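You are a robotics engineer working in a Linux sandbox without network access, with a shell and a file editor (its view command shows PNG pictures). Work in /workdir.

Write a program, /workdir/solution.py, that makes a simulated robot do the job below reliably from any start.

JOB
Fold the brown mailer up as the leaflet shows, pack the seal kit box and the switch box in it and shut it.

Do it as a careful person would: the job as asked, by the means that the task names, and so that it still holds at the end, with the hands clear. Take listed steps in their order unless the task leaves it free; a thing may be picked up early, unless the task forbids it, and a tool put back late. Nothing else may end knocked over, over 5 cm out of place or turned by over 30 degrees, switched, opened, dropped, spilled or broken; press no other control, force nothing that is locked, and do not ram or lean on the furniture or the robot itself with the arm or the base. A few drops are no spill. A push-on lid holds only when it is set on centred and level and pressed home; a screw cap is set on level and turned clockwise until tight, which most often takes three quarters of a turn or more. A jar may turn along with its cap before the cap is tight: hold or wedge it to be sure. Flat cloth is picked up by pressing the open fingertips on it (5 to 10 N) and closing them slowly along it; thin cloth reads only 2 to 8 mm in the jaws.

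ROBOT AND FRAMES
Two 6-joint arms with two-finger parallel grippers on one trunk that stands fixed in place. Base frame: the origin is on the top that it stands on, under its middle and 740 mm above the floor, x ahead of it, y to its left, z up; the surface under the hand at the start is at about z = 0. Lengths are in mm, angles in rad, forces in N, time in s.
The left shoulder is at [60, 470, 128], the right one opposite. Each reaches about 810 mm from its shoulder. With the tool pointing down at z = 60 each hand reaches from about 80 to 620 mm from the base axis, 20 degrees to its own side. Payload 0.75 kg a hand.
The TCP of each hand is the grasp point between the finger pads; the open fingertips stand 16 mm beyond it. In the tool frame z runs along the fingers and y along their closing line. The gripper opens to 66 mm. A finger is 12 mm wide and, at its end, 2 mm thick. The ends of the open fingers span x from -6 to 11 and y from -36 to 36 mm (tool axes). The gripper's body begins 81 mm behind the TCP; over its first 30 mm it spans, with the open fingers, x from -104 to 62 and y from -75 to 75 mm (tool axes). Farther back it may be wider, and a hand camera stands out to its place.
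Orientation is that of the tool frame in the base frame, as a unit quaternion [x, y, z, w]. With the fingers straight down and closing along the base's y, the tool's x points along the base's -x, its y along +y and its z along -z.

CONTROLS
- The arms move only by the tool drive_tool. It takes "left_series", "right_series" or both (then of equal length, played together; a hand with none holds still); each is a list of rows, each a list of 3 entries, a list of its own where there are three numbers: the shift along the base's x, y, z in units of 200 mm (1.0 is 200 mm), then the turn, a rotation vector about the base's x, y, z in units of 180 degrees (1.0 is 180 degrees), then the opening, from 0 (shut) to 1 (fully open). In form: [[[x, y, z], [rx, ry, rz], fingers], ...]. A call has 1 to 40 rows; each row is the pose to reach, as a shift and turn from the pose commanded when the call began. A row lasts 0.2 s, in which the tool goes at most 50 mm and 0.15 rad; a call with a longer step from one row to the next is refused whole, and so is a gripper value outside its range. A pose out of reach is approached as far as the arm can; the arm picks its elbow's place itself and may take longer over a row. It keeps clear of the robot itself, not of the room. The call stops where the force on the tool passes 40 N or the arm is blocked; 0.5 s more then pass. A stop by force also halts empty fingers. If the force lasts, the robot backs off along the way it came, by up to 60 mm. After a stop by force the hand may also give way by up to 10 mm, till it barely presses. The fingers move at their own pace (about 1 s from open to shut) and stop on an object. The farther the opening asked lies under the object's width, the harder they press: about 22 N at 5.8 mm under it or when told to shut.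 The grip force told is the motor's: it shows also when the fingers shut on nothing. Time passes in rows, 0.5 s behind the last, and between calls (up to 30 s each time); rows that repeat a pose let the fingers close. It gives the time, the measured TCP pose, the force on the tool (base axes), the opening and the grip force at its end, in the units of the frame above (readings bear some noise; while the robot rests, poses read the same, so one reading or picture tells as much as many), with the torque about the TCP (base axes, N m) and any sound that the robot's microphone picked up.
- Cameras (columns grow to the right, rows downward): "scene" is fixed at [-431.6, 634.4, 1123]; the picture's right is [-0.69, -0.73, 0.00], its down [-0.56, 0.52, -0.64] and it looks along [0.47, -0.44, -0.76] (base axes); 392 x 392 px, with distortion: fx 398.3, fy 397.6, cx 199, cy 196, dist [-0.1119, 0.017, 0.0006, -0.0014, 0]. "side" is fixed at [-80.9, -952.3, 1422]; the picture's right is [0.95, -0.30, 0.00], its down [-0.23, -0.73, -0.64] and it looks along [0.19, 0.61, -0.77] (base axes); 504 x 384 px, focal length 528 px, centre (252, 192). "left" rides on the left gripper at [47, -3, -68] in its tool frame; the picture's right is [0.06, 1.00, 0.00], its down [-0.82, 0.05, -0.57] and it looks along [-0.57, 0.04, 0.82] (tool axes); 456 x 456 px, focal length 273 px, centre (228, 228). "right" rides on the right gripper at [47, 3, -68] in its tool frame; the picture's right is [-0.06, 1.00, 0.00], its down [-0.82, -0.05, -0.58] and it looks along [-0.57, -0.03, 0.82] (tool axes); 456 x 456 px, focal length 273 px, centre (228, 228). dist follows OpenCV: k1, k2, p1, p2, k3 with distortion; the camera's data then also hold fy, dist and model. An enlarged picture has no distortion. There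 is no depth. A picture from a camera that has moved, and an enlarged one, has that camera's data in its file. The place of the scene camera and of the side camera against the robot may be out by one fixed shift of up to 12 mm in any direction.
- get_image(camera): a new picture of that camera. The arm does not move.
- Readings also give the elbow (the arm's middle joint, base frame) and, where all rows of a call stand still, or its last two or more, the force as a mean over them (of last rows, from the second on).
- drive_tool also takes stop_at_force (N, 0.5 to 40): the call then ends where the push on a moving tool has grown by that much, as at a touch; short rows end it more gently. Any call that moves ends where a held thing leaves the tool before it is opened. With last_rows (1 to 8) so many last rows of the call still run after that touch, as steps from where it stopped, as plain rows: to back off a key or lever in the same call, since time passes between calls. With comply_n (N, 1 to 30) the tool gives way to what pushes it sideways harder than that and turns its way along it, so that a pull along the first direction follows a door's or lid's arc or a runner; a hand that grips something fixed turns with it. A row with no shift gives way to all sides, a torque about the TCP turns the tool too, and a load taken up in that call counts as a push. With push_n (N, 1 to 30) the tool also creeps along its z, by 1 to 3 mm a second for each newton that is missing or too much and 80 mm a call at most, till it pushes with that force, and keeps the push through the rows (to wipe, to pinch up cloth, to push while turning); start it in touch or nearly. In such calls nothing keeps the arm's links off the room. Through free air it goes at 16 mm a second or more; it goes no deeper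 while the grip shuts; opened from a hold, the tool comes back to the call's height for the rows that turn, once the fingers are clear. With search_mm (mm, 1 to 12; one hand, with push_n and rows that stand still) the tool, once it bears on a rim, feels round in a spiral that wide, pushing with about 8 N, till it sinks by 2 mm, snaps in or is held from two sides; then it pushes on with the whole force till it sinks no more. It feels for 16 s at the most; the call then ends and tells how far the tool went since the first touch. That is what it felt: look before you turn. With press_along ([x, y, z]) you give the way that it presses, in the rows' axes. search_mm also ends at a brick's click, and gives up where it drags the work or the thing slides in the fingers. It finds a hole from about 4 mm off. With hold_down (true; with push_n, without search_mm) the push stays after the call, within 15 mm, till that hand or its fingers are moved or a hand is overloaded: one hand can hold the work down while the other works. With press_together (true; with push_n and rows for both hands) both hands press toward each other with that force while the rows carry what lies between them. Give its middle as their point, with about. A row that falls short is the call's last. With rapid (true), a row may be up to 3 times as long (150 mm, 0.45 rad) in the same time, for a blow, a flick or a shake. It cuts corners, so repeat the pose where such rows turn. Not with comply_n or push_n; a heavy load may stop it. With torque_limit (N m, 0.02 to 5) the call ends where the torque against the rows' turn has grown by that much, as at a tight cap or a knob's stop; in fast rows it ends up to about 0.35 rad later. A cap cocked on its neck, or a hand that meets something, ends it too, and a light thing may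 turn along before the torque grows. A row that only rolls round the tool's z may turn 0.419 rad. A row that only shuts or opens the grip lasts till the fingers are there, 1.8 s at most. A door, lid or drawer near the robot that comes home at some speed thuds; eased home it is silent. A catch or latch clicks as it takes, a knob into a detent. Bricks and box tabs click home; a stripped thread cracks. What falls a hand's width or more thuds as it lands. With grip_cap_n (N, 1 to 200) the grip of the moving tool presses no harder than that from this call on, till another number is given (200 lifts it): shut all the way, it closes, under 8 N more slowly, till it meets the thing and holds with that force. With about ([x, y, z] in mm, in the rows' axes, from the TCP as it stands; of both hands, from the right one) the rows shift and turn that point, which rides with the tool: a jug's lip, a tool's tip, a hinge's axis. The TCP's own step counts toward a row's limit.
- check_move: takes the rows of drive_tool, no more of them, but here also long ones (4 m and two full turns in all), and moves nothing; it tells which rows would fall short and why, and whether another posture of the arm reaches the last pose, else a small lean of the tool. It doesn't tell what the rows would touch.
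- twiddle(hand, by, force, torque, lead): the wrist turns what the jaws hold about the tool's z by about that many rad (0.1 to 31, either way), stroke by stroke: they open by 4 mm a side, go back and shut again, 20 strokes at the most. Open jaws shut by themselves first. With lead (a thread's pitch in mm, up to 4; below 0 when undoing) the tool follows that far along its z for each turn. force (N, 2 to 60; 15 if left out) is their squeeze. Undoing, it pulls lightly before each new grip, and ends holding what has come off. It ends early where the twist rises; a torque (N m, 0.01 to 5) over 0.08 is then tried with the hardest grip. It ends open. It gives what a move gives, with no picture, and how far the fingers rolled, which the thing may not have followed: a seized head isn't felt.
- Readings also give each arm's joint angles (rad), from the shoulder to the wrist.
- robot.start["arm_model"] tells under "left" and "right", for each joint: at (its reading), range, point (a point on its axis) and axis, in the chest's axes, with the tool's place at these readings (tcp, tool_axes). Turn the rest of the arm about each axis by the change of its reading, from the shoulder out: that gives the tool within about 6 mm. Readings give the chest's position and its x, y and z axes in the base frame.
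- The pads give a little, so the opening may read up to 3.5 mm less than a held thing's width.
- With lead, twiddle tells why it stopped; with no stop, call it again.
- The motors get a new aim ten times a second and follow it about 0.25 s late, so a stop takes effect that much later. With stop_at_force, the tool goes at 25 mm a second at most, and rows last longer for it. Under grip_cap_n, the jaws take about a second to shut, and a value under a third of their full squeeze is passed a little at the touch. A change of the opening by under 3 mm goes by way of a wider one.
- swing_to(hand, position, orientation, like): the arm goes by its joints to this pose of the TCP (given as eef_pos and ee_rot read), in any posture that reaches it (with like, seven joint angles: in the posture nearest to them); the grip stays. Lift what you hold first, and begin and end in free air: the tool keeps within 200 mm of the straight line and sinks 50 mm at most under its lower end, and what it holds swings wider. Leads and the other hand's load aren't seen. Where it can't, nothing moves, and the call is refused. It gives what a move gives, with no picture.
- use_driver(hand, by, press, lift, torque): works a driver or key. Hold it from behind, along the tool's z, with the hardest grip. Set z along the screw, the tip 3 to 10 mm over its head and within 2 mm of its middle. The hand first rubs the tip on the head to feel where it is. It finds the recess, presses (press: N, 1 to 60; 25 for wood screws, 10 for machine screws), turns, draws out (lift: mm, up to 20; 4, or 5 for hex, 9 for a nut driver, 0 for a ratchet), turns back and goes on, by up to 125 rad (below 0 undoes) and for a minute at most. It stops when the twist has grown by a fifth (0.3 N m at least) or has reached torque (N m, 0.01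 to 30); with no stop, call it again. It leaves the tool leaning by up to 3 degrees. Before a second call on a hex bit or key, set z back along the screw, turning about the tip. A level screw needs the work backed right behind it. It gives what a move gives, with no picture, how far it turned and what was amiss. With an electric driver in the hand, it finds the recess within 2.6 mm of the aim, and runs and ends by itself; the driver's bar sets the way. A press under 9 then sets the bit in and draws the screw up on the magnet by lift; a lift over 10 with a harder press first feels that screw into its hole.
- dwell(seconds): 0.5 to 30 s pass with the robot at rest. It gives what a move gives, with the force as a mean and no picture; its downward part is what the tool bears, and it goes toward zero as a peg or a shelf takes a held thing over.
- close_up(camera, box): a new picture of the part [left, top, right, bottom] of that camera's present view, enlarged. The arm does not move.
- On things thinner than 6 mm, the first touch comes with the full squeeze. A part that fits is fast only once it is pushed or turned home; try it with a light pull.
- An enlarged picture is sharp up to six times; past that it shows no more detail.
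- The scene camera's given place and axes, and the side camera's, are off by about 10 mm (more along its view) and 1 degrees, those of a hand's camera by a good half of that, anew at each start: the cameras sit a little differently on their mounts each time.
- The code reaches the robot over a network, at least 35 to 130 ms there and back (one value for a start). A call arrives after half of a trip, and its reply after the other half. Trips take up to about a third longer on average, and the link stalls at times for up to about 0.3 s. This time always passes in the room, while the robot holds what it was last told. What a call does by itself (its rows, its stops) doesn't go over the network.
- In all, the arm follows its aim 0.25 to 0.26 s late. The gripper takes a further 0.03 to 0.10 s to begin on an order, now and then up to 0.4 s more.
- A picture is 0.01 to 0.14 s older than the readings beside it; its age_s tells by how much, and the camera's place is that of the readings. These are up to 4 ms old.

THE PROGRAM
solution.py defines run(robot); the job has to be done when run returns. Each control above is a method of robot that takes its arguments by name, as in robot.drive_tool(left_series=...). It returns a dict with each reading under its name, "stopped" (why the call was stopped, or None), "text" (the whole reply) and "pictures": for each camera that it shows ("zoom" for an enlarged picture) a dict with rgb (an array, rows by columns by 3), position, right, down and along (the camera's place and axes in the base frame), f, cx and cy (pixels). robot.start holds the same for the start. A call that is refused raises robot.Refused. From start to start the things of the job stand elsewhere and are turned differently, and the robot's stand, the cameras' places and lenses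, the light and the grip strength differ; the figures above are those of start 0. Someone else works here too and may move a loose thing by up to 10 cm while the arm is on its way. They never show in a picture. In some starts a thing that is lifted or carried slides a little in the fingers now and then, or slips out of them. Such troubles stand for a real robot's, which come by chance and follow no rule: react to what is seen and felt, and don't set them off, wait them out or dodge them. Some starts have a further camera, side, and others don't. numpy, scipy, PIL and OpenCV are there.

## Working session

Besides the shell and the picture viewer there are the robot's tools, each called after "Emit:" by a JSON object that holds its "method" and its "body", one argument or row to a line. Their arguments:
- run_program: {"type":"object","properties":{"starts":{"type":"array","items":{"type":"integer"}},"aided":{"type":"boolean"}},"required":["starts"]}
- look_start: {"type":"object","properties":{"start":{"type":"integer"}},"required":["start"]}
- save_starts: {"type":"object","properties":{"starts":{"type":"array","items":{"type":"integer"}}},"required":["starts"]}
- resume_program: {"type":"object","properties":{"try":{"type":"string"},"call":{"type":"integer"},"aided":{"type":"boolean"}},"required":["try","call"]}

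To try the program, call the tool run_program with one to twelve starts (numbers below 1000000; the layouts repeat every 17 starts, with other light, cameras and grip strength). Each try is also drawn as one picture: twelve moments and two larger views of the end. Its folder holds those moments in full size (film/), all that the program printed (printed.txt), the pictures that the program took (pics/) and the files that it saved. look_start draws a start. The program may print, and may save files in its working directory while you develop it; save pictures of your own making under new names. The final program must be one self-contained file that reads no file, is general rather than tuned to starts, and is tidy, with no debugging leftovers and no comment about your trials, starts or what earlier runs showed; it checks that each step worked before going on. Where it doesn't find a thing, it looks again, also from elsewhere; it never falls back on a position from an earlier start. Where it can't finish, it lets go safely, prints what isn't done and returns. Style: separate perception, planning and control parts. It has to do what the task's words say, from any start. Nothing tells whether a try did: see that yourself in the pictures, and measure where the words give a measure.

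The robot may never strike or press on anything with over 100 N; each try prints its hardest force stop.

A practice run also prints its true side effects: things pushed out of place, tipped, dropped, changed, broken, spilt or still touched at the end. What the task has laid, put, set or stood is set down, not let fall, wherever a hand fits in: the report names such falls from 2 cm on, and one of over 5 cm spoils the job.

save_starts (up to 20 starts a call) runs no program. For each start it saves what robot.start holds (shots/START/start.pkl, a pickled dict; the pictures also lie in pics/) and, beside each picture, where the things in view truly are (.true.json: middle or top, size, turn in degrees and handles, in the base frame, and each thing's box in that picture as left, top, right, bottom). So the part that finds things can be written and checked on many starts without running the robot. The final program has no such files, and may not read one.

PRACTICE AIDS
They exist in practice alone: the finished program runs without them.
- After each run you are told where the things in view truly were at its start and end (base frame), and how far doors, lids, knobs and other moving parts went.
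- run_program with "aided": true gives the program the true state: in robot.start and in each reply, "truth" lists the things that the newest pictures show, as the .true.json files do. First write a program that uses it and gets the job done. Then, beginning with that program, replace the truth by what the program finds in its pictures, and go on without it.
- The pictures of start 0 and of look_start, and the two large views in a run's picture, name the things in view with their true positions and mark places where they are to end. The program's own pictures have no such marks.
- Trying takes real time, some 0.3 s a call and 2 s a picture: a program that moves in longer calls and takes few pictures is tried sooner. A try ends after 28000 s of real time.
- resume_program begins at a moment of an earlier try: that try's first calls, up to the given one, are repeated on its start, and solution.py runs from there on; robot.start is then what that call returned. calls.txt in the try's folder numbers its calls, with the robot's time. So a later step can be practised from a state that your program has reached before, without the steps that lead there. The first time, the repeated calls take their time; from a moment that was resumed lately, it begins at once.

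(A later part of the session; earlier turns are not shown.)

```bash
cd /workdir; sed -n 230,452p src/60_vision.py; cat src/65_eyes.py
```

```text
def refined(mailer, views, reaches):
    """The nearest state of the mailer whose edges lie on those in the pictures."""
    def state(x):
        return Mailer(*x[:3], dict(zip(CREASES, x[3:])))

    def misses(x):
        frames = panel_frames(state(x))
        sunk = np.minimum(placed_points(frames, EDGE_PANEL[::4], EDGE_POINT[::4])[:, 2] - CARD / 2, 0)
        return np.concatenate([view.misses(frames, m) for view, m in zip(views, matches)] + [0.3 * sunk])

    mean = x = np.array([mailer.x, mailer.y, mailer.yaw] + [mailer[name] for name in CREASES])
    spread = np.array([10.0, 10.0, 5.0] + [0.7 if name.endswith('top') else 2.0 for name in CREASES])
    for reach in reaches:
        matches = [view.match(state(x), reach) for view in views]
        weights = np.concatenate([m.weights for m in matches] + [np.full(len(EDGE_PANEL[::4]), 30.0)])
        x, _ = settle(misses, weights, x, mean, spread, reach / 2.5)
    return state(x)


def likeness(mailer, views, reach):
    return sum(view.match(mailer, reach).score for view in views)


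def scanned(mailer, views, crease, inertia):
    """The mailer with one crease at the angle that fits the pictures best, if that gains more than the inertia."""
    step = 3.0 if crease in ('back', 'lid') else 6.0
    least = -24 if crease.endswith('ear') and mailer[PANELS[crease].parent] > 64 else 0
    angles = np.arange(least, 92 if crease.endswith('outer') else 136, step)
    states = [mailer] + [squared(mailer.bent({crease: angle})) for angle in angles]
    return max(states, key=lambda state: likeness(state, views, 6) + inertia * (state is mailer))


def share_found(mailer, views):
    """The share of the mailer's rims that the pictures show where they should be."""
    matches = [view.match(mailer, 3) for view in views]
    return sum(len(m.found) for m in matches) / max(sum(len(m.rims) for m in matches), 60)


def fitted(guesses, views, doubtful):
    """The state of the mailer that the pictures show, sought from the best of some guesses.

    Creases that are nearly flat, or locked by a rolled wall, are taken to be just so unless seen otherwise.
    """
    def rescanned(state, creases, inertia=3):
        for crease in creases:
            if crease.endswith('outer') or crease not in locked(state):
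                state = scanned(state, views, crease, 3 if crease in doubtful else inertia)
        return squared(refined(state, views, (6, 4, 3, 3)))

    def improved(state, creases, turn=33):
        state = squared(state.bent({name: 0 for name in CREASES if abs(state[name]) < 8}))
        return rescanned(squared(refined(locate(state, views, 120 + turn // 2, turn), views, (10, 6))), creases)

    def fit(state):
        return likeness(state, views, 4)

    best = max((improved(guess, doubtful) for guess in guesses), key=fit)
    if share_found(best, views) < 0.68:
        best = max(best, *(improved(guess, doubtful, 180) for guess in guesses), key=fit)
    for _ in range(2):
        if share_found(best, views) < 0.68:
            best = max(best, improved(best, CREASES), key=fit)
    return max(best, rescanned(best, CREASES, 25), key=fit)


def is_elsewhere(mailer, views):
    other = refined(locate(mailer, views, 120, 33), views, (10, 6, 4))
    far = np.hypot(other.x - mailer.x, other.y - mailer.y) > 14 or abs(wrapped(other.yaw - mailer.yaw)) > 7
    return far and share_found(other, views) > max(0.5, share_found(mailer, views) + 0.2)


def outline_of(view, box):
    """The box as the camera would see it, from 0 to 1."""
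    picture = np.zeros(view.kinds.shape, np.uint8)
    corners = np.round((view.project(box_corners(box)) - 0.5) * 16).astype(np.int32)
    cv2.fillConvexPoly(picture, cv2.convexHull(corners), 255, cv2.LINE_AA, 4)
    return picture.astype(np.float32) / 255


def spot_box(name, views, cells, floor):
    """The cell over which the pictures show most of a box's colour, if any does."""
    kinds = np.array([view.kinds_at(cells + (floor + 18) * UP) for view in views])
    share = (kinds == BOX_COLOURS[name]).sum(0) / ((kinds != UNSEEN).sum(0) + 0.5)
    share = cv2.GaussianBlur(share.astype(np.float32), (0, 0), 20 / np.linalg.norm(cells[1, 0] - cells[0, 0]))
    x, y, _ = cells[np.unravel_index(share.argmax(), share.shape)]
    return Box(name, x, y, 0.0, floor) if share.max() > 0.06 else None


def rim_contrast(view, box):
    """How much of the box's outline has more of its colour just inside than just outside."""
    corners, total = cv2.convexHull(view.project(box_corners(box)).astype(np.float32))[:, 0], 0.0
    for a, b in zip(corners, np.roll(corners, -1, 0)):
        length = min(np.linalg.norm(b - a), 2000)
        pixels, out = np.linspace(a, b, int(length / 2) + 2), (b - a)[::-1] * (1.2, -1.2) / (length + 1e-6)
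        inside, outside = (sampled(view.tints[BOX_COLOURS[box.name]], pixels + k * out) for k in (-1, 1))
        total += (np.tanh((inside - outside) / 0.1) * (inside > 0.09)).mean() * length
    return total


def climbed(box, score, steps):
    for step in steps:
        box = max((box._replace(x=box.x + step * i, y=box.y + step * j, yaw=box.yaw + step * k)
                   for i, j, k in product((0, -1, 1), repeat=3)), key=score)
    return box


def hidden_by(mailer, view, height):
    """The pixels in which the mailer hides what lies at a height."""
    rows, columns = view.kinds.shape
    pixels = sheet(np.arange(2, columns, 4.0) - view.centre[0], np.arange(2, rows, 4.0) - view.centre[1], view.f)
    rays = pixels.reshape(-1, 3) @ view.axes.T
    through = view.position + rays * (height - view.position[2]) / np.minimum(rays[:, 2:], -1)
    hidden = first_hits(panel_frames(mailer), view.position, through)[1] < 1
    return cv2.resize(hidden.reshape(pixels.shape[:2]).T.astype(np.uint8), (columns, rows)) > 0


def fit_box(guess, view, mailer, stances=()):
    """The box near the guess whose outline best covers its colour, print and glare; None if there is none.

    It is in the best of the stances given, or else in that of the guess.
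    Glare makes orange look brown, so brown hardly counts against an orange box.
    """
    colour = BOX_COLOURS[guess.name]
    votes = np.array([0, -1, -0.1 if colour == ORANGE else -1, -1, -1, 0.7, 0.7], np.float32)
    votes[colour] = 1
    votes = votes[view.kinds]
    votes[hidden_by(mailer, view, box_corners(guess)[:, 2].max()) & (view.kinds == BROWN)] = 0

    def cover(box):
        return float((outline_of(view, box) * votes).sum())

    def contrast(box):
        return rim_contrast(view, box)

    def placed(box):
        box = max((climbed(box._replace(yaw=yaw), cover, (12, 12, 8, 8, 4, 4)) for yaw in range(0, 180, 30)), key=cover)
        box = climbed(box, cover, (4, 2, 2, 1))
        for _ in range(2):
            box = climbed(box, contrast, (1, 0.5))
            box = max((box._replace(x=box.x + d * cos(box.yaw), y=box.y + d * sin(box.yaw))
                       for d in np.arange(-14, 14.1, 0.5)), key=contrast)
        return box

    box = max((placed(guess._replace(stance=stance)) for stance in stances or [guess.stance]),
              key=lambda box: max(cover(box), 0) * contrast(box))
    inside = (outline_of(view, box) > 0.5) & (votes != 0)
    return box if inside.any() and np.mean(votes[inside] == -1) < 0.2 and np.mean(view.kinds[inside] == colour) > 0.08 else None


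class Table:
    """The table top and what stands on it, carved out of pictures: space is empty where table shows through it."""
    CELL, TALLEST = 10.0, 290.0
    CELLS = sheet(np.arange(-400, 850, CELL), np.arange(-850, 850, CELL), 0.0)

    def __init__(self, views, blank):
        empty = self.shows_table(views, self.CELLS) | self.near(face_points(blank), 25)
        self.top = np.zeros(empty.shape, np.uint8)
        solid = cv2.morphologyEx(empty.astype(np.uint8), cv2.MORPH_OPEN, np.ones((5, 5)))
        cv2.fillConvexPoly(self.top, cv2.convexHull(cv2.findNonZero(solid)), 1)
        robot = self.near([shoulder(hand) for hand in SIGN], 170) | self.near([(0, 0, 0)], 70)
        standing = cv2.morphologyEx((self.top & ~empty & ~robot).astype(np.uint8), cv2.MORPH_OPEN, np.ones((3, 3))) > 0
        self.heights = np.zeros(empty.shape)
        for z in np.arange(self.CELL, self.TALLEST + 1, self.CELL):
            self.heights[standing] = z
            if standing.any():
                standing[standing] = ~self.shows_table(views, self.CELLS[standing] + z * UP)
        self.lean_leaflet_back(blank)
        self.boxes, self.distances = {}, None
        self.update()

    def lean_leaflet_back(self, blank):
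        """The leaflet, by far the largest thing, leans back from its foot; the pictures cannot show that."""
        _, labels, stats, _ = cv2.connectedComponentsWithStats((self.heights > 0).astype(np.uint8))
        for label in 1 + np.flatnonzero(stats[1:, cv2.CC_STAT_AREA] > 500):
            cells = labels == label
            points = self.CELLS[cells] - blank.at(0, 0, 0)
            bearing = np.degrees(np.arctan2(*points.mean(0)[1::-1]))
            depths = [points @ yawed(bearing + turn)[:, 0] for turn in range(-45, 46)]
            depth = max((d - np.percentile(d, 1) for d in depths), key=lambda d: np.count_nonzero(d < 25))
            self.heights[cells] = np.minimum(self.heights[cells], 15 + 2.2 * np.maximum(depth, 0))

    @staticmethod
    def shows_table(views, points):
        return sum(view.kinds_at(points) == TABLE for view in views) > (len(views) > 12)

    def near(self, points, distance):
        return cKDTree(np.array(points)[:, :2]).query(self.CELLS[..., :2])[0] < distance

    def under(self, box, margin):
        return self.near(surface_points(box_corners(box), 8), margin)

    def note(self, box):
        """A loose box lies here now."""
        self.heights[self.under(box, 35) & (self.heights < 100)] = 0
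        self.boxes[box.name] = box
        self.update()

    def without(self, *names):
        table = copy(self)
        table.boxes = {name: box for name, box in self.boxes.items() if name not in names}
        table.update()
        return table

    def update(self):
        heights = self.heights.copy()
        for box in self.boxes.values():
            heights[self.under(box, 3)] = box_corners(box)[:, 2].max()
        levels = np.arange(0, self.TALLEST + 100, self.CELL)
        self.distances = distance_transform_edt(levels >= heights[..., None]).astype(np.float32) * self.CELL

    def index(self, points):
        return ((points - self.CELLS[0, 0]) / self.CELL).T

    def room(self, points):
        """The least distance from the points to a thing on the table."""
        distances = map_coordinates(self.distances, self.index(points), order=1, mode='nearest')
        return distances.min() - self.CELL / 2 - 0.5 * np.count_nonzero(distances < 2)

    def carries(self, points):
        """Whether the table top lies under all the points."""
        return map_coordinates(self.top, self.index(points)[:2], order=0).all()


CAMERA_IN_TOOL = np.array([47.0, 0.0, -68.0])
ARM_ERROR_SPREAD = np.array([0.03, 0.01, 0.01, 0.05, 0.05, 0.05] + [0.01] * 3 + [6] * 3 + [0.005] * 3 + [6, 6, 2])


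def camera_of(picture):
    axes = np.column_stack([picture['right'], picture['down'], picture['along']])
    return np.array(picture['position'], float), Rotation.from_matrix(axes).as_matrix()


def view_way(target, distance, elevation, bearing, roll=0.0):
    """The hand's camera looks at a target past the open fingers."""
    body = np.array([cos(elevation) * cos(bearing), cos(elevation) * sin(bearing), sin(elevation)])
    R = aim(body, -UP) @ yawed(roll) @ rot_y(np.radians(24))
    return way(np.asarray(target) + distance * body, R, FULL_GAP, None, CAMERA_IN_TOOL)


class Eyes:
    """Takes the pictures, and knows where each camera truly is."""

    def __init__(self, rig):
        self.rig, self.planner = rig, rig.planner
        pictures = rig.robot.start['pictures']
        self.whole = {name: pictures[name] for name in ('scene', 'side') if name in pictures}
        self.fixed = {name: camera_of(picture) for name, picture in self.whole.items()}
        self.mounts = {}
        for hand in SIGN:
            (P, R), (position, axes) = linkage(hand, rig.joints(hand))[:2], camera_of(pictures[hand])
            self.mounts[hand] = (R.T @ (position - P), R.T @ axes)

    def hand_camera(self, hand, q, errors):
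        (P, R), (offset, axes) = self.rig.arms[hand].pose(q, errors), self.mounts[hand]
        return P + R @ (offset + errors[9:12]), R @ rotation(errors[6:9]) @ axes

    def hand_view(self, hand):
        self.rig.call('dwell', seconds=0.6)
        picture = self.rig.robot.get_image(camera=hand)['pictures'][hand]
        return View(picture, *self.hand_camera(hand, self.rig.joints(hand), self.rig.arms[hand].errors))

    def fixed_view(self, name, points=None):
        """An enlarged picture of some points, or of all that the camera sees."""
        whole = self.whole[name]
        size = np.array(whole['rgb'].shape[1::-1])
        low, high = np.zeros(2), size
        if points is not None:
            pixels = View(whole, *self.fixed[name]).project(points)
            low, high = np.clip(pixels.min(0) - 20, 0, size - 60), np.clip(pixels.max(0) + 20, 60, size)
        reply = self.rig.robot.close_up(camera=name, box=[int(edge) for edge in (*low, *high)])
        return View(reply['pictures']['zoom'], *self.fixed[name])

    def watch(self, hand, ways, mailer):
        """A picture from the first of the waypoints that the hand has room for."""
        other = self.planner.other_arm(hand)
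        rooms = [min(25, *self.planner.margins(hand, [w._replace(mailer=mailer)], False, (), other).values())
                 for w in ways]
        if max(rooms) < 5:
            raise Mishap(f'the {hand} hand has no room to look')
        self.rig.travel(hand, ways[int(np.argmax(rooms))], False, mailer)
        self.rig.open(hand)
        return self.hand_view(hand)

    def survey(self, turn):
        """Pictures of the whole table, with both hands high above it."""
        views = []
        for bearing in (1.1 + turn, 0.1 + turn):
            for hand in SIGN:
                self.rig.open(hand)
                self.rig.rise(hand, bearing)
            views += [self.hand_view(hand) for hand in SIGN]
            views += [self.fixed_view(name) for name in self.fixed]
        return views

    def calibration_postures(self, hand, blank, count):
        """Postures, as unlike as can be, from which the hand's camera sees much of the blank's outline."""
        arm, other = self.rig.arms[hand], self.planner.other_arm(hand)
        outline = placed_points(panel_frames(blank), EDGE_PANEL, EDGE_POINT)
        outline = outline[np.isinf(first_hits(panel_frames(blank), blank.at(0, 0, 900), outline + 4 * EDGE_OUT @ blank.axes.T)[1])]
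        random, postures = np.random.default_rng(0), []
        for _ in range(2500):
            u, v, *pose = random.uniform((-40, -120, 230, 45, 0, -180), (230, 120, 400, 88, 360, 180))
            w = view_way(blank.at(u, v, 0), *pose)
            q = arm.joints(w.P, w.R, False)
            if q is None or abs(q[3]) > 1.7 or not 0.6 < q[2] < 2.4 or w.P[0] < 70:
                continue
            position, axes = self.hand_camera(hand, q, arm.errors)
            x, y, z = ((outline - position) @ axes).T
            shown = np.count_nonzero((np.abs(x) < 0.8 * z) & (y > -0.8 * z) & (y < 0.7 * z - 1.3 * np.minimum(np.abs(x), 0.6 * z)))
            if shown > 210 and min(self.planner.margins(hand, [w], False, (), other).values()) > 35:
                postures.append(q)
        if len(postures) < count:
            raise Mishap(f'the {hand} hand cannot look at the blank')
        chosen, left = [arm.q], np.array(postures)
        for _ in range(count):
            spacing = np.min([np.linalg.norm((left - q) * (2, 2, 2, 1, 1, 0.6), axis=1) for q in chosen], axis=0)
            chosen.append(left[spacing.argmax()])
        tour = [chosen.pop(0)]
        while chosen:
            tour.append(chosen.pop(int(np.argmin([np.abs(q - tour[-1]).max() for q in chosen]))))
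        return tour[1:]

    def solve_arms(self, shots, blank):
        """Set the arms' errors from the cameras' places relative to the blank; gives the blank's true place."""
        def errors(x, hand):
            return x[3:21] if hand == 'left' else x[21:]

        def misses(x):
            moved = Mailer(*x[:3])
            turn, out = blank.axes @ moved.axes.T, []
            for hand, q, view, whitening in shots:
                position, axes = self.hand_camera(hand, q, errors(x, hand))
                position = blank.at(0, 0, 0) + turn @ (position - moved.at(0, 0, 0))
                out.append(whitening @ np.r_[rotvec(view.axes @ (turn @ axes).T), view.position - position])
            return np.concatenate(out)

        mean = x = np.r_[blank.x, blank.y, blank.yaw, np.zeros(36)]
        for scale in (300, 60, 15, 6, 3):
            x, _ = settle(misses, np.full(6 * len(shots), scale ** 2), x, mean,
                          np.r_[50, 50, 10, ARM_ERROR_SPREAD, ARM_ERROR_SPREAD], scale)
        if np.median(np.abs(misses(x))) > 2.5:
            raise Mishap('the pictures of the blank do not agree')
        for hand, arm in self.rig.arms.items():
            arm.errors = errors(x, hand)
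        return Mailer(*x[:3])

    def calibrate(self, attempt):
        """Find the flat blank, and use it as a target to find the errors of arms and cameras."""
        views = self.survey(-0.25 * attempt)
        blank = locate(Mailer(200, 0, 0), views, 450, 180, 8.0)
        self.planner.table = Table(views, blank)
        shots, views = [], []
        for hand in SIGN:
            for q in self.calibration_postures(hand, blank, 14):
                try:
                    self.rig.travel_to(hand, q, None)
                except Mishap:
                    continue
                view = self.hand_view(hand)
                views.append((hand, self.rig.joints(hand), view))
                information = view.align(blank, 20)
                if information is not None:
                    noise = np.linalg.inv(information) + np.diag([0.001 ** 2] * 3 + [0.3 ** 2] * 3)
                    shots.append((*views[-1], np.linalg.cholesky(np.linalg.inv(noise)).T))
            if sum(shot[0] == hand for shot in shots) < 8:
                raise Mishap(f'the {hand} camera did not see the blank well')
            self.rig.rise(hand, 0.1)
        blank = self.solve_arms(shots, blank)
        for name in list(self.fixed):
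            view = self.fixed_view(name, face_points(blank))
            if view.align(blank, 12) is None or np.linalg.norm(view.position - self.fixed[name][0]) > 50:
                del self.fixed[name]
            else:
                self.fixed[name] = (view.position, view.axes)
        for hand, q, view in views:
            view.position, view.axes = self.hand_camera(hand, q, self.rig.arms[hand].errors)
        views = [view for _, _, view in views] + self.survey(0.0)
        self.planner.table = Table(views, blank)
        return blank, views

    def mailer(self, guesses, doubtful=()):
        """The mailer as it is now; where the pictures are unclear, they are taken again from elsewhere."""
        guess, views = guesses[0], []
        points = face_points(guess)
        target = (*(points[:, :2].min(0) + points[:, :2].max(0)) / 2, 30.0)
        for bearings in ((100, 115, 85, 130, 70, 150), (135, 150, 70, 115, 100, 85), None):
            try:
                for hand, s in SIGN.items() if bearings else ():
                    ways = [view_way(target, distance, elevation, s * bearing)
                            for distance, elevation in ((430, 56), (450, 47), (400, 66)) for bearing in bearings]
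                    views.append(self.watch(hand, ways, guess))
                views += [self.fixed_view(name, points) for name in self.fixed] if bearings else self.survey(0.0)
            except Mishap as mishap:
                print(f'looking at the mailer: {mishap}')
                continue
            state = fitted(guesses, views, doubtful)
            if share_found(state, views) > 0.55:
                return state
        raise Mishap('the mailer is not where or how it should be')

    def has_moved(self, mailer):
        """Whether the fixed cameras show the mailer elsewhere than it was last seen."""
        views = [self.fixed_view(name, face_points(mailer)) for name in self.fixed]
        return bool(views) and is_elsewhere(mailer, views)

    def box(self, guess, mailer):
        """A close look from above at a box that was seen or left at about this place; None if it is not there.

        A box that does not seem to lie flat is looked at from another side too.
        """
        hand = 'left' if guess.y > 0 else 'right'
        side = np.degrees(np.arctan2(*(shoulder(hand)[:2] - (guess.x, guess.y))[::-1]))
        offsets, turns = np.arange(-150, 150, 4.0), (0, -30, 30, -60, 60, -110, 110, -150, 150)
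        for order in (turns, turns[3:] + turns[:3]):
            ways = [view_way((guess.x, guess.y, guess.floor), 300, elevation, side + turn)
                    for elevation in (72, 60, 48) for turn in order]
            view = self.watch(hand, ways, mailer)
            spot = spot_box(guess.name, [view], sheet(guess.x + offsets, guess.y + offsets, 0.0), guess.floor)
            guess = spot and fit_box(spot, view, mailer, STANCES)
            if guess is None or guess.stance == 'flat':
                break
        return guess
```

View /workdir/view/a.png

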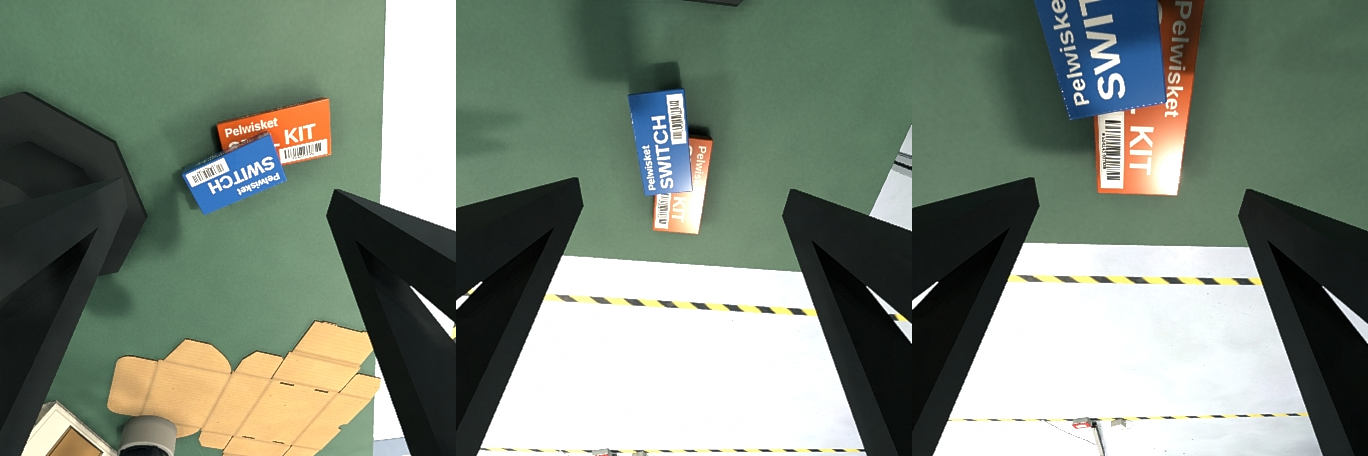

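```bash
cd /workdir; ls runs/066_start206 | head -50; sed -n 105,150p runs/066_start206/log.txt | cut -c1-260
```

```text
box_127.pkl
box_130.pkl
box_141.pkl
box_144.pkl
box_149.pkl
box_155.pkl
box_158.pkl
box_168.pkl
box_171.pkl
box_187.pkl
box_190.pkl
box_209.pkl
box_212.pkl
box_217.pkl
box_223.pkl
box_226.pkl
box_646.pkl
box_658.pkl
box_661.pkl
box_664.pkl
box_667.pkl
box_681.pkl
box_684.pkl
box_690.pkl
box_693.pkl
box_707.pkl
box_710.pkl
box_713.pkl
box_718.pkl
box_729.pkl
box_739.pkl
box_742.pkl
box_748.pkl
box_754.pkl
box_765.pkl
box_778.pkl
box_781.pkl
box_788.pkl
box_794.pkl
calib.pkl
calls.txt
film
film.png
log.txt
look_138.pkl
look_165.pkl
look_184.pkl
look_206.pkl
look_233.pkl
look_253.pkl
  box seal kit box flat tilt 0 (421,-320,-0) d(-2.0,1.5,-0.5)
150 175s dr r e2/0 F[1 0 1] g48.9/17 M(82,188,11) 
151 177s dr r e3/0 F[-1 -1 0] g58.7/0 M(82,188,11) 
152 178s dr r e4/1 F[ 1 0 -3] g58.7/0 M(82,188,11) 
153 180s dr r e5/0 F[ 1 0 -3] g65.7/0 M(82,188,11) 
154 181s dw M(82,188,11) 
  box seal kit box flat tilt 0 (418,-322,-1) d(-2.5,0.5,0.0)
156 183s sw r e3/1 F[ 2 0 -2] g65.7/0 M(82,188,11) 
157 184s dw M(82,188,11) 
  box seal kit box flat tilt 0 (417,-322,-2) d(-3.0,0.5,-0.5)
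159 186s dw M(82,188,11) 
161 188s sw r e2/0 F[ 0 -4 -2] g65.7/0 M(82,188,11) 
162 190s dw M(82,188,11) 
  look M(80,188,11) ri=-3 | d(-1.8,0.2,0.0)  share 0.85 7.5s
#### clearing the switch box away at call 165
166 211s sw r e1/0 F[1 3 1] g65.7/0 M(82,188,11) 
167 212s dw M(82,188,11) 
  box switch box flat tilt 0 (131,-270,51) d(-0.7,0.4,-2.0)
  plan ['right', 180]  19 {} 0.0s
  plan ['right', 180]  19 {} 0.0s
  plan ['right', 180, [[256.0, -365.0, 26.0], [380, -460, 0]]]  -6 {'things': -5} 0.0s
169 215s sw r e1/0 F[0 0 2] g65.7/0 M(82,188,11) 
170 216s dw M(82,188,11) 
  box switch box flat tilt 0 (132,-268,52) d(-0.4,1.8,-1.0)
172 219s dr r e0/0 F[0 0 5] g59.6/0 M(82,188,11)  MISHAP stopped in row 7 (right hand): the force on the tool passed its limit at 46 N (the readings are from after the stop); the commanded pose is now the measured one NOTE ['stopped in row 7 (right hand): the 
clearing the switch box away: stopped in row 7 (right hand): the force on the tool passed its limit at 46 N (the readings are from after the stop); the commanded pose is now the measured one
173 220s sw l e3/0 F[0 0 0] g65.9/0 M(82,188,11) 
174 220s sw r e1/0 F[ 0 -1 -1] g59.5/0 M(82,188,11) 
175 222s dr r e0/0 F[-1 -1 0] g65.6/0 M(82,188,11) 
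176 223s dr r e1/1 F[ 0 0 -2] g65.6/0 M(82,188,11) 
177 224s dr r e2/1 F[ 0 1 -2] g65.6/0 M(82,188,11) 
178 226s dw M(82,188,11) 
180 228s sw r e1/0 F[-1 -4 -3] g65.6/0 M(82,188,11) 
181 229s dw M(82,188,11) 
  look M(80,189,11) ri=-3 | d(-1.9,0.3,-0.0)  share 0.86 7.6s
#### clearing the switch box away at call 184
185 251s sw r e0/0 F[1 2 1] g65.6/0 M(82,188,11) 
186 252s dw M(82,188,11) 
  box switch box flat tilt 0 (188,-269,56) d(-1.7,0.9,0.5)
  plan ['right', 180]  22 {} 0.0s
  plan ['right', 180]  22 {} 0.0s
  plan ['right', 180, [[284.0, -365.0, 28.0], [380, -460, 0]]]  -6 {'things': -5} 0.0s
188 255s sw r e2/0 F[0 0 2] g65.6/0 M(82,188,11) 
189 256s dw M(82,188,11) 
  box switch box flat tilt 0 (189,-269,55) d(-1.2,0.9,0.0)
191 259s dr r e1/1 F[0 0 1] g59.6/0 M(82,188,11) 
```

```bash
cd /workdir; sed -n 1,110p src/60_vision.py | grep -n "Box\|STANCE\|size_of\|box_corners" ; grep -n "Box = \|def size_of\|def box_corners" -A8 src/*.py | head -60; cat src/50_motion.py; cat src/40_planner.py
```

```text
6:STANCES = {'flat': (0, 1, 2), 'on its side': (0, 2, 1), 'on its end': (1, 2, 0)}
7:Box = namedtuple('Box', 'name x y yaw floor stance', defaults=['flat'])
26:    masks = np.array([distances == 0 for distances in PANEL_DISTANCES.values()])
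63:def size_of(box):
65:    return [BOX_SIZES[box.name][k] for k in STANCES[box.stance]]
68:def box_corners(box):
69:    length, width, height = size_of(box)
src/60_vision.py:7:Box = namedtuple('Box', 'name x y yaw floor stance', defaults=['flat'])
src/60_vision.py-8-Matches = namedtuple('Matches', 'samples faces pixels normals weights score rims found')
src/60_vision.py-9-
src/60_vision.py-10-
src/60_vision.py-11-def outline_samples(spacing):
src/60_vision.py-12-    """Points along all panels' outlines: the panel's number, the place, and the way out of the panel."""
src/60_vision.py-13-    rows = []
src/60_vision.py-14-    for number, panel in enumerate(PANELS.values()):
src/60_vision.py-15-        for outline, sense in [(panel.outline, 1)] + [(slot, -1) for slot in SLOTS if panel.parent is None]:
--
src/60_vision.py:63:def size_of(box):
src/60_vision.py-64-    """The length, width and height of a box as it lies or stands."""
src/60_vision.py-65-    return [BOX_SIZES[box.name][k] for k in STANCES[box.stance]]
src/60_vision.py-66-
src/60_vision.py-67-
src/60_vision.py:68:def box_corners(box):
src/60_vision.py-69-    length, width, height = size_of(box)
src/60_vision.py-70-    corners = cuboid((-length / 2, length / 2), (-width / 2, width / 2), (0, height))
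src/60_vision.py-71-    return corners @ yawed(box.yaw).T + (box.x, box.y, box.floor)
src/60_vision.py-72-
src/60_vision.py-73-
src/60_vision.py-74-def sampled(picture, pixels, smooth=True):
src/60_vision.py-75-    where = (pixels if pixels.ndim == 3 else pixels[:, None]).astype(np.float32) - 0.5
src/60_vision.py-76-    values = cv2.remap(picture, where, None, cv2.INTER_LINEAR if smooth else cv2.INTER_NEAREST)

# =============================================================== control

def is_direct(hand, start, goal):
    """Whether the tool keeps near its straight line as the joints turn evenly."""
    path = np.array([linkage(hand, q)[0] for q in np.linspace(start, goal, 9)])
    bulge = np.linalg.norm(path - np.linspace(path[0], path[-1], 9), axis=1).max()
    return bulge < 150 and path[:, 2].min() > min(path[0, 2], path[-1, 2]) - 35


class Rig:
    """Moves the arms along waypoints given in the true base frame."""

    def __init__(self, robot):
        self.robot = robot
        self.reading = robot.start
        self.arms = {hand: Arm(hand) for hand in SIGN}
        self.planner = Planner(self.arms)
        self.heard = ''
        self.adrift = set(SIGN)
        for hand, arm in self.arms.items():
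            arm.rest_at(self.joints(hand))

    def joints(self, hand):
        return np.array(self.reading[f'{hand}_joint angles'])[[0, 1, 3, 4, 5, 6]]

    def gap(self, hand):
        return self.reading[f'{hand}_finger_gap']

    def here(self, hand):
        arm = self.arms[hand]
        return Way(*arm.pose(arm.q), arm.gap, None)

    def call(self, control, hands=(), loose=False, **arguments):
        """One call to the robot. With `loose`, card that slips from the fingers is no mishap."""
        try:
            self.reading = getattr(self.robot, control)(**arguments)
        except self.robot.Refused as refusal:
            self.give_up(hands, Refusal(f'{control} was refused: {refusal}'))
        self.heard += self.reading['text']
        stopped = self.reading['stopped']
        if stopped:
            self.adrift = set(SIGN)
        if stopped and not (loose and 'left the tool' in stopped):
            self.give_up(hands, Mishap(stopped))
        if 'out of reach' in self.reading['text']:
            self.give_up(hands, Cramped('a pose was out of reach'))

    def give_up(self, hands, mishap):
        for hand in hands:
            self.arms[hand].rest_at(self.joints(hand))
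            self.adrift.add(hand)
        raise mishap

    def order(self, hand, joints, loose=False):
        """Command a posture outright. This also gives an arm a known command again after a stop."""
        P, R = linkage(hand, joints)[:2]
        self.arms[hand].commanded = joints
        self.adrift.discard(hand)
        self.call('swing_to', [hand], loose, hand=hand, position=P.tolist(),
                  orientation=Rotation.from_matrix(R).as_quat().tolist(), like=[*joints[:2], 0.0, *joints[2:]])

    def wait(self, seconds):
        for _ in range(-(-seconds // 30)):
            self.call('dwell', seconds=min(seconds, 30))

    def swing(self, hand, goal):
        """Joint-space move, in pieces that the robot accepts."""
        arm = self.arms[hand]
        for _ in range(10):
            for share in (1.0, 0.65, 0.5, 0.35, 0.2, 0.1):
                q = arm.q + share * (goal - arm.q)
                if is_direct(hand, arm.q, q) and (share in (1.0, 0.1) or abs(q[4]) > 0.3):
                    try:
                        self.order(hand, arm.order_for(q))
                    except Refusal:
                        continue
                    if share == 1.0:
                        return
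                    break
        raise Mishap(f'the {hand} arm cannot swing to its goal')

    def travel(self, hand, w, flipped, mailer, touched=()):
        """Through free air to a waypoint; the grip stays as it is."""
        goal = self.arms[hand].joints(w.P, w.R, flipped)
        if goal is None:
            raise Cramped('a pose is out of reach')
        self.travel_to(hand, goal, mailer, touched)

    def travel_to(self, hand, goal, mailer, touched=()):
        if np.abs(goal - self.arms[hand].q).max() > 0.01:
            for q in self.planner.route(hand, goal, self.arms[hand].gap, mailer, touched):
                self.swing(hand, q)

    def follow(self, hand, ways, step=20.0, turn=7.0, hold=0, **options):
        """Along straight lines through the waypoints, by at most `step` mm and `turn` degrees a row."""
        arm = self.arms[hand]
        flipped = arm.q[4] + arm.errors[4] < 0
        last, q, targets = self.here(hand), arm.q, []
        for w in ways:
            goal = arm.joints(w.P, w.R, flipped)
            if goal is None:
                raise Cramped('a pose is out of reach')
            spin = np.degrees(np.linalg.norm(rotvec(w.R @ last.R.T)))
            n = int(max(np.linalg.norm(w.P - last.P) / step, spin / turn, np.abs(goal - q).max() / 0.2) - 1e-3) + 1
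            targets += [(arm.joints(*between(last, w, k / n)[:2], flipped), w.gap) for k in range(1, n + 1)]
            last, q = w, goal
        if any(q is None for q, _ in targets):
            raise Cramped('a path leaves the reach of the arm')
        rows, q0 = [], arm.commanded
        for q, gap in targets + targets[-1:] * hold:
            q = arm.order_for(q)
            (P0, R0), (P, R) = linkage(hand, q0)[:2], linkage(hand, q)[:2]
            n = int(max(np.linalg.norm(P - P0) / 46, np.linalg.norm(rotvec(R @ R0.T)) / 0.14)) + 1
            rows += [(q0 + (q - q0) * k / n, gap) for k in range(1, n + 1)]
            q0 = q
        self.play(hand, rows, **options)

    def play(self, hand, rows, **options):
        """Send postures and openings to an arm; after a harmless stop, go on from the row that it ended in."""
        arm = self.arms[hand]
        while rows:
            for stopped in (OTHER[hand], hand) * 3:
                if stopped in self.adrift:
                    self.order(stopped, self.arms[stopped].commanded, loose=True)
            (P0, R0), series = linkage(hand, arm.commanded)[:2], []
            for q, arm.gap in rows[:20]:
                P, R = linkage(hand, q)[:2]
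                series.append([((P - P0) / 200).tolist(), (rotvec(R @ R0.T) / np.pi).tolist(), arm.gap / FULL_GAP])
            self.call('drive_tool', [hand], **{f'{hand}_series': series}, **options)
            row = re.search(r'row (\d+)', self.reading['stopped'] or '')
            played = int(row.group(1)) if row else len(series)
            arm.commanded, rows = rows[played - 1][0], rows[played - (played > 1 and bool(row)):]

    def grip(self, hand, gap, force=200):
        self.follow(hand, [self.here(hand)._replace(gap=gap)], hold=3, grip_cap_n=force, loose=True)

    def open(self, hand):
        if self.arms[hand].gap < FULL_GAP:
            self.grip(hand, FULL_GAP)

    def rise(self, hand, bearing):
        """Up out of everything's way, and round to a bearing from the shoulder (rad, inward)."""
        q = self.planner.raised(hand, self.arms[hand].q, 560)
        high = self.planner.raised(hand, q, 560, 260, bearing)
        for goal in (q, np.r_[high[:3], 0.0, np.pi - 0.1 - high[1] - high[2], 0.0]):
            if np.abs(goal - self.arms[hand].q).max() > 0.05:
                self.swing(hand, goal)

    def press(self, hand, newtons):
        """From the next move on, the fingertips bear down with this force on what they touch."""
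        self.arms[hand].push = -newtons * UP

    def drag(self, hand, ways, newtons):
        """Follow waypoints while the robot keeps the fingertips pressed down by feel."""
        self.follow(hand, ways, step=5, turn=2, push_n=newtons, press_along=(-UP).tolist())
        self.adrift.add(hand)

    def feel(self, hand, w, point):
        """Touch down at a waypoint; how much higher than planned a point of the tool came to rest."""
        self.follow(hand, [shifted(w, 6 * UP), shifted(w, 2 * UP)])
        self.press(hand, 10)
        self.follow(hand, [shifted(w, -UP)], hold=1)
        P, R = self.arms[hand].pose(self.joints(hand))
        self.press(hand, 0)
        self.follow(hand, [shifted(w, 7 * UP)])
        return (P + R @ point - w.P - w.R @ point)[2]

# =============================================================== planning

def finger_corners(gap, side):
    return np.array([(2.5 + a * min(6 + 0.305 * d, 27), side * (gap / 2 + y), 16 - d)
                     for d in (0, 70, 90) for a in (-1, 1) for y in (0.087 * d, 2 + 0.4 * d)])


HAND_PARTS = [cuboid((-28, 28), (-75, 75), (-81, -111)), cuboid((35, 66), (-20, 20), (-60, -100)),
              cuboid((-110, -20), (-25, 25), (-81, -150)), cuboid((-35, 35), (-35, 35), (-111, -215))]
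HAND_POINTS = np.vstack([surface_points(part, 14) for part in HAND_PARTS])
FINGER_POINTS = surface_points(finger_corners(0, 1), 9)
MAST_RADIUS, MAST_FOOT, LINK_RADIUS, SHOULDER_RADIUS = 25.0, 50.0, 38.0, 105.0
Plan = namedtuple('Plan', 'hand flipped margin option')


def outline_distances(outline, origin=400):
    picture = np.ones((2 * origin, 2 * origin), np.uint8)
    cv2.fillPoly(picture, [np.round(np.array(outline)[:, ::-1] + origin).astype(np.int32)], 0)
    return distance_transform_edt(picture).astype(np.float32)


PANEL_DISTANCES = {name: outline_distances(panel.outline) for name, panel in PANELS.items()}


def panel_distance(mailer, name, points):
    R, t = mailer.frame(name)
    local = (points - t) @ R
    index = np.clip(np.round(local[:, :2]).astype(int) + 400, 0, 799)
    beside = PANEL_DISTANCES[name][index[:, 0], index[:, 1]]
    return np.hypot(beside, np.maximum(np.abs(local[:, 2] - CARD / 2) - CARD, 0))


def hand_points(P, R, gap):
    """Points on the gripper's body, and points on its fingers."""
    finger = FINGER_POINTS + (0, gap / 2, 0)
    return P + HAND_POINTS @ R.T, P + np.vstack([finger, finger * (1, -1, 1)]) @ R.T


def link_points(hand, q):
    start, elbow, wrist = linkage(hand, q)[2][[0, 2, 3]]
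    return np.vstack([np.linspace(start, elbow, 8)[3:], np.linspace(elbow, wrist, 10)])


class Planner:
    """Rates hand paths by their room from joint limits, the robot, the mailer and other things."""

    def __init__(self, arms, table=None):
        self.arms = arms
        self.table = table

    def other_arm(self, hand):
        arm = self.arms[OTHER[hand]]
        return (cKDTree(np.vstack(hand_points(*arm.pose(arm.q), arm.gap))[::2]),
                cKDTree(link_points(arm.hand, arm.q)))

    def room(self, hand, q, gap, mailer, touched=(), other=None):
        """Distances (mm) from the arm to all that it must keep off; the fingers may touch some panels."""
        body, fingers = hand_points(*self.arms[hand].pose(q), gap)
        whole, links = np.vstack([body, fingers]), link_points(hand, q)
        from_mast = np.hypot(whole[:, 0], whole[:, 1]) - np.where(whole[:, 2] < 100, MAST_FOOT, MAST_RADIUS)
        from_shoulder = np.hypot(whole[:, 0] - 60, np.abs(whole[:, 1]) - 470) + np.maximum(whole[:, 2] - 220, 0)
        room = {'table': body[:, 2].min() if 'base' in touched else whole[:, 2].min(),
                'mast': min(from_mast.min(), np.hypot(links[:, 0], links[:, 1]).min() - MAST_RADIUS - LINK_RADIUS) - 8,
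                'shoulder': min(from_shoulder.min() - SHOULDER_RADIUS, (2.7 - q[2]) * 100)}
        if self.table is not None:
            room['things'] = min(self.table.room(body if 'things' in touched else whole),
                                 self.table.room(links) - LINK_RADIUS)
        if other is not None:
            sparse = whole[::3]
            room['other arm'] = min(other[0].query(sparse, distance_upper_bound=150)[0].min(),
                                    other[0].query(links, distance_upper_bound=150)[0].min() - LINK_RADIUS,
                                    other[1].query(sparse, distance_upper_bound=150)[0].min() - LINK_RADIUS, 100) - 10
        for name in CREASES if mailer is not None else ():
            R, t = mailer.frame(name)
            if R[2, 2] > 0.998 and abs(mailer.point(name, *PANELS[name].outline[0])[2]) < 6:
                continue
            distance = panel_distance(mailer, name, body if name in touched else whole)
            room[name] = distance.min() - 0.5 * np.count_nonzero(distance == 0)
        return room

    def margins(self, hand, ways, flipped, touched=(), other=None):
        """The least room of each kind along a path, with the joints' room reckoned in mm too."""
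        least, before, halved = {}, None, ways[:1]
        for a, b in zip(ways, ways[1:]):
            halved += [between(a, b, 0.5), b] if np.trace(b.R @ a.R.T) < 1 else [b]
        for w in halved:
            q = self.arms[hand].joints(w.P, w.R, flipped)
            if q is None or (before is not None and np.abs(q - before).max() > 2.5):
                return {'reach': -100.0}
            before = q
            room = self.room(hand, q, w.gap, w.mailer, ('base', *touched), other)
            spare = min((q - JOINT_LOW).min(), (JOINT_HIGH - q).min()) - 0.03
            room['joints'] = min(100 * spare, 400 * spare, 100 * (q[2] - 0.53))
            room['wrist'] = (abs(q[4]) - 0.18) * 80
            for kind, value in room.items():
                least[kind] = min(least.get(kind, np.inf), value)
        return least

    @staticmethod
    def soft_least(margins):
        values = np.minimum(list(margins.values()), 40.0)
        return -5.0 * np.log(np.exp(-values / 5.0).sum())

    def choose(self, options, path_of, touched=(), beside_other=False):
        """The best of the options. Each begins with a hand; path_of(*option) gives its waypoints."""
        best = None
        for option in options:
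            hand, ways = option[0], path_of(*option)
            other = self.other_arm(hand) if beside_other else None
            for flipped in (False, True):
                margin = self.soft_least(self.margins(hand, ways, flipped, touched, other))
                if best is None or margin > best.margin:
                    best = Plan(hand, flipped, margin, option)
        return best

    def raised(self, hand, q, height, radius=None, bearing=None):
        """q with the wrist moved up to a height, and drawn in or round if asked."""
        offset = linkage(hand, q)[2][3] - shoulder(hand)
        up = max(offset[2], height - shoulder(hand)[2])
        out = min(np.hypot(*offset[:2]), 470.0, np.sqrt(max(575 ** 2 - up ** 2, 0))) if radius is None else radius
        angle = np.arctan2(offset[1], offset[0]) if bearing is None else -SIGN[hand] * bearing
        wrist = shoulder(hand) + (out * np.cos(angle), out * np.sin(angle), up)
        first = reach_wrist(hand, wrist)
        return q if first is None else np.r_[first, q[3:]]

    def backed_off(self, hand, q):
        """q with the hand drawn back along its own length, if the arm can do that."""
        P, R = linkage(hand, q)[:2]
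        back = solve_joints(hand, P - 70 * R[:, 2], R, q[4] < 0)
        fits = back is not None and np.abs(back - q).max() < 0.6 and (back > JOINT_LOW).all() and (back < JOINT_HIGH).all()
        return back if fits else q

    def routes(self, hand, start, goal):
        """Ways from one posture to another, the plainest first, each a list of postures with the goal last."""
        for first, last in ((start, goal), (self.backed_off(hand, start), self.backed_off(hand, goal))):
            detours = [[]]
            for height in (340, 440, 520):
                a, b = self.raised(hand, first, height), self.raised(hand, last, height)
                detours += [[a], [b], [a, b]]
            for bearing in (0.4, -0.1):
                c, d = (self.raised(hand, q, 480, 330, bearing) for q in (first, last))
                detours += [[c, d], [self.raised(hand, first, 480), c, d, self.raised(hand, last, 480)]]
            for detour in detours:
                route = [start, first, *detour, last, goal]
                yield [b for a, b in zip(route, route[1:]) if np.abs(b - a).max() > 1e-3]

    def route(self, hand, goal, gap, mailer, touched=()):
        """Postures to swing through that keep the arm clear; only near its ends may the way be tight."""
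        start, other = self.arms[hand].q, self.other_arm(hand)

        def clearance(q):
            return min(self.room(hand, q, gap, mailer, touched, other).values())

        ends = [(q, clearance(q) - 3) for q in (start, goal)]
        best = (-np.inf, None)
        for route in self.routes(hand, start, goal):
            spare = np.inf
            for q in tween([start, *route], 0.08)[1:-1]:
                wanted = min(25.0, *(room + 40 * np.abs(q - end).max() for end, room in ends))
                spare = min(spare, clearance(q) - wanted)
                if spare <= best[0]:
                    break
            if spare >= 0:
                return route
            if spare > best[0]:
                best = (spare, route)
        if best[0] < -20:
            raise Cramped(f'no clear way for the {hand} arm')
        return best[1]
```

```bash
cd /workdir; sed -n 168,178p runs/066_start206/calls.txt | cut -c1-400; ls runs/066_start206/pics | awk -F_ '$1>=150 && $1<=200' | head -30; grep -n "MISHAP" runs/06[0-6]*/log.txt | cut -c1-220 | head -40
```

```text
168 212.1 s get_image
169 214.8 s swing_to
170 216.0 s dwell
171 216.1 s get_image
172 218.8 s drive_tool
173 219.6 s swing_to
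174 220.4 s swing_to
175 222.1 s drive_tool
176 223.4 s drive_tool
177 224.4 s drive_tool
178 225.7 s dwell
151_right.json
151_right.png
155_left.json
155_left.png
158_right.json
158_right.png
159_zoom.json
159_zoom.png
160_zoom.json
160_zoom.png
164_right.json
164_right.png
167_right.json
167_right.png
173_right.json
173_right.png
180_right.json
180_right.png
183_right.json
183_right.png
186_left.json
186_left.png
189_right.json
189_right.png
190_zoom.json
190_zoom.png
191_zoom.json
191_zoom.png
195_right.json
195_right.png
runs/065_start109/log.txt:226:257 323s dr l e0/0 F[3 1 2] g0.0/16 M(72,204,-13)  MISHAP stopped in row 10 (left hand): the held thing left the tool; the commanded pose is now the measured one NOTE ['stopped in row 10 (le
runs/065_start112/log.txt:102:147 171s dr r e0/0 F[-4 -3 0] g10.5/0 M(98,174,29)  MISHAP stopped in row 11 (right hand): the held thing left the tool; the commanded pose is now the measured one NOTE ['stopped in row 11 (
runs/066_start201/log.txt:153:197 255s dr l e0/0 F[4 1 0] g9.4/0 M(252,-17,148)  MISHAP stopped in row 16 (left hand): the held thing left the tool; the commanded pose is now the measured one NOTE ['stopped in row 16 (le
runs/066_start206/log.txt:129:172 219s dr r e0/0 F[0 0 5] g59.6/0 M(82,188,11)  MISHAP stopped in row 7 (right hand): the force on the tool passed its limit at 46 N (the readings are from after the stop); the commanded p
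runs/066_start206/log.txt:152:193 263s dr r e0/0 F[ 0 -1 0] g3.3/0 M(82,188,11)  MISHAP stopped in row 9 (right hand): the held thing left the tool; the commanded pose is now the measured one NOTE ['stopped in row 9 (rig
```

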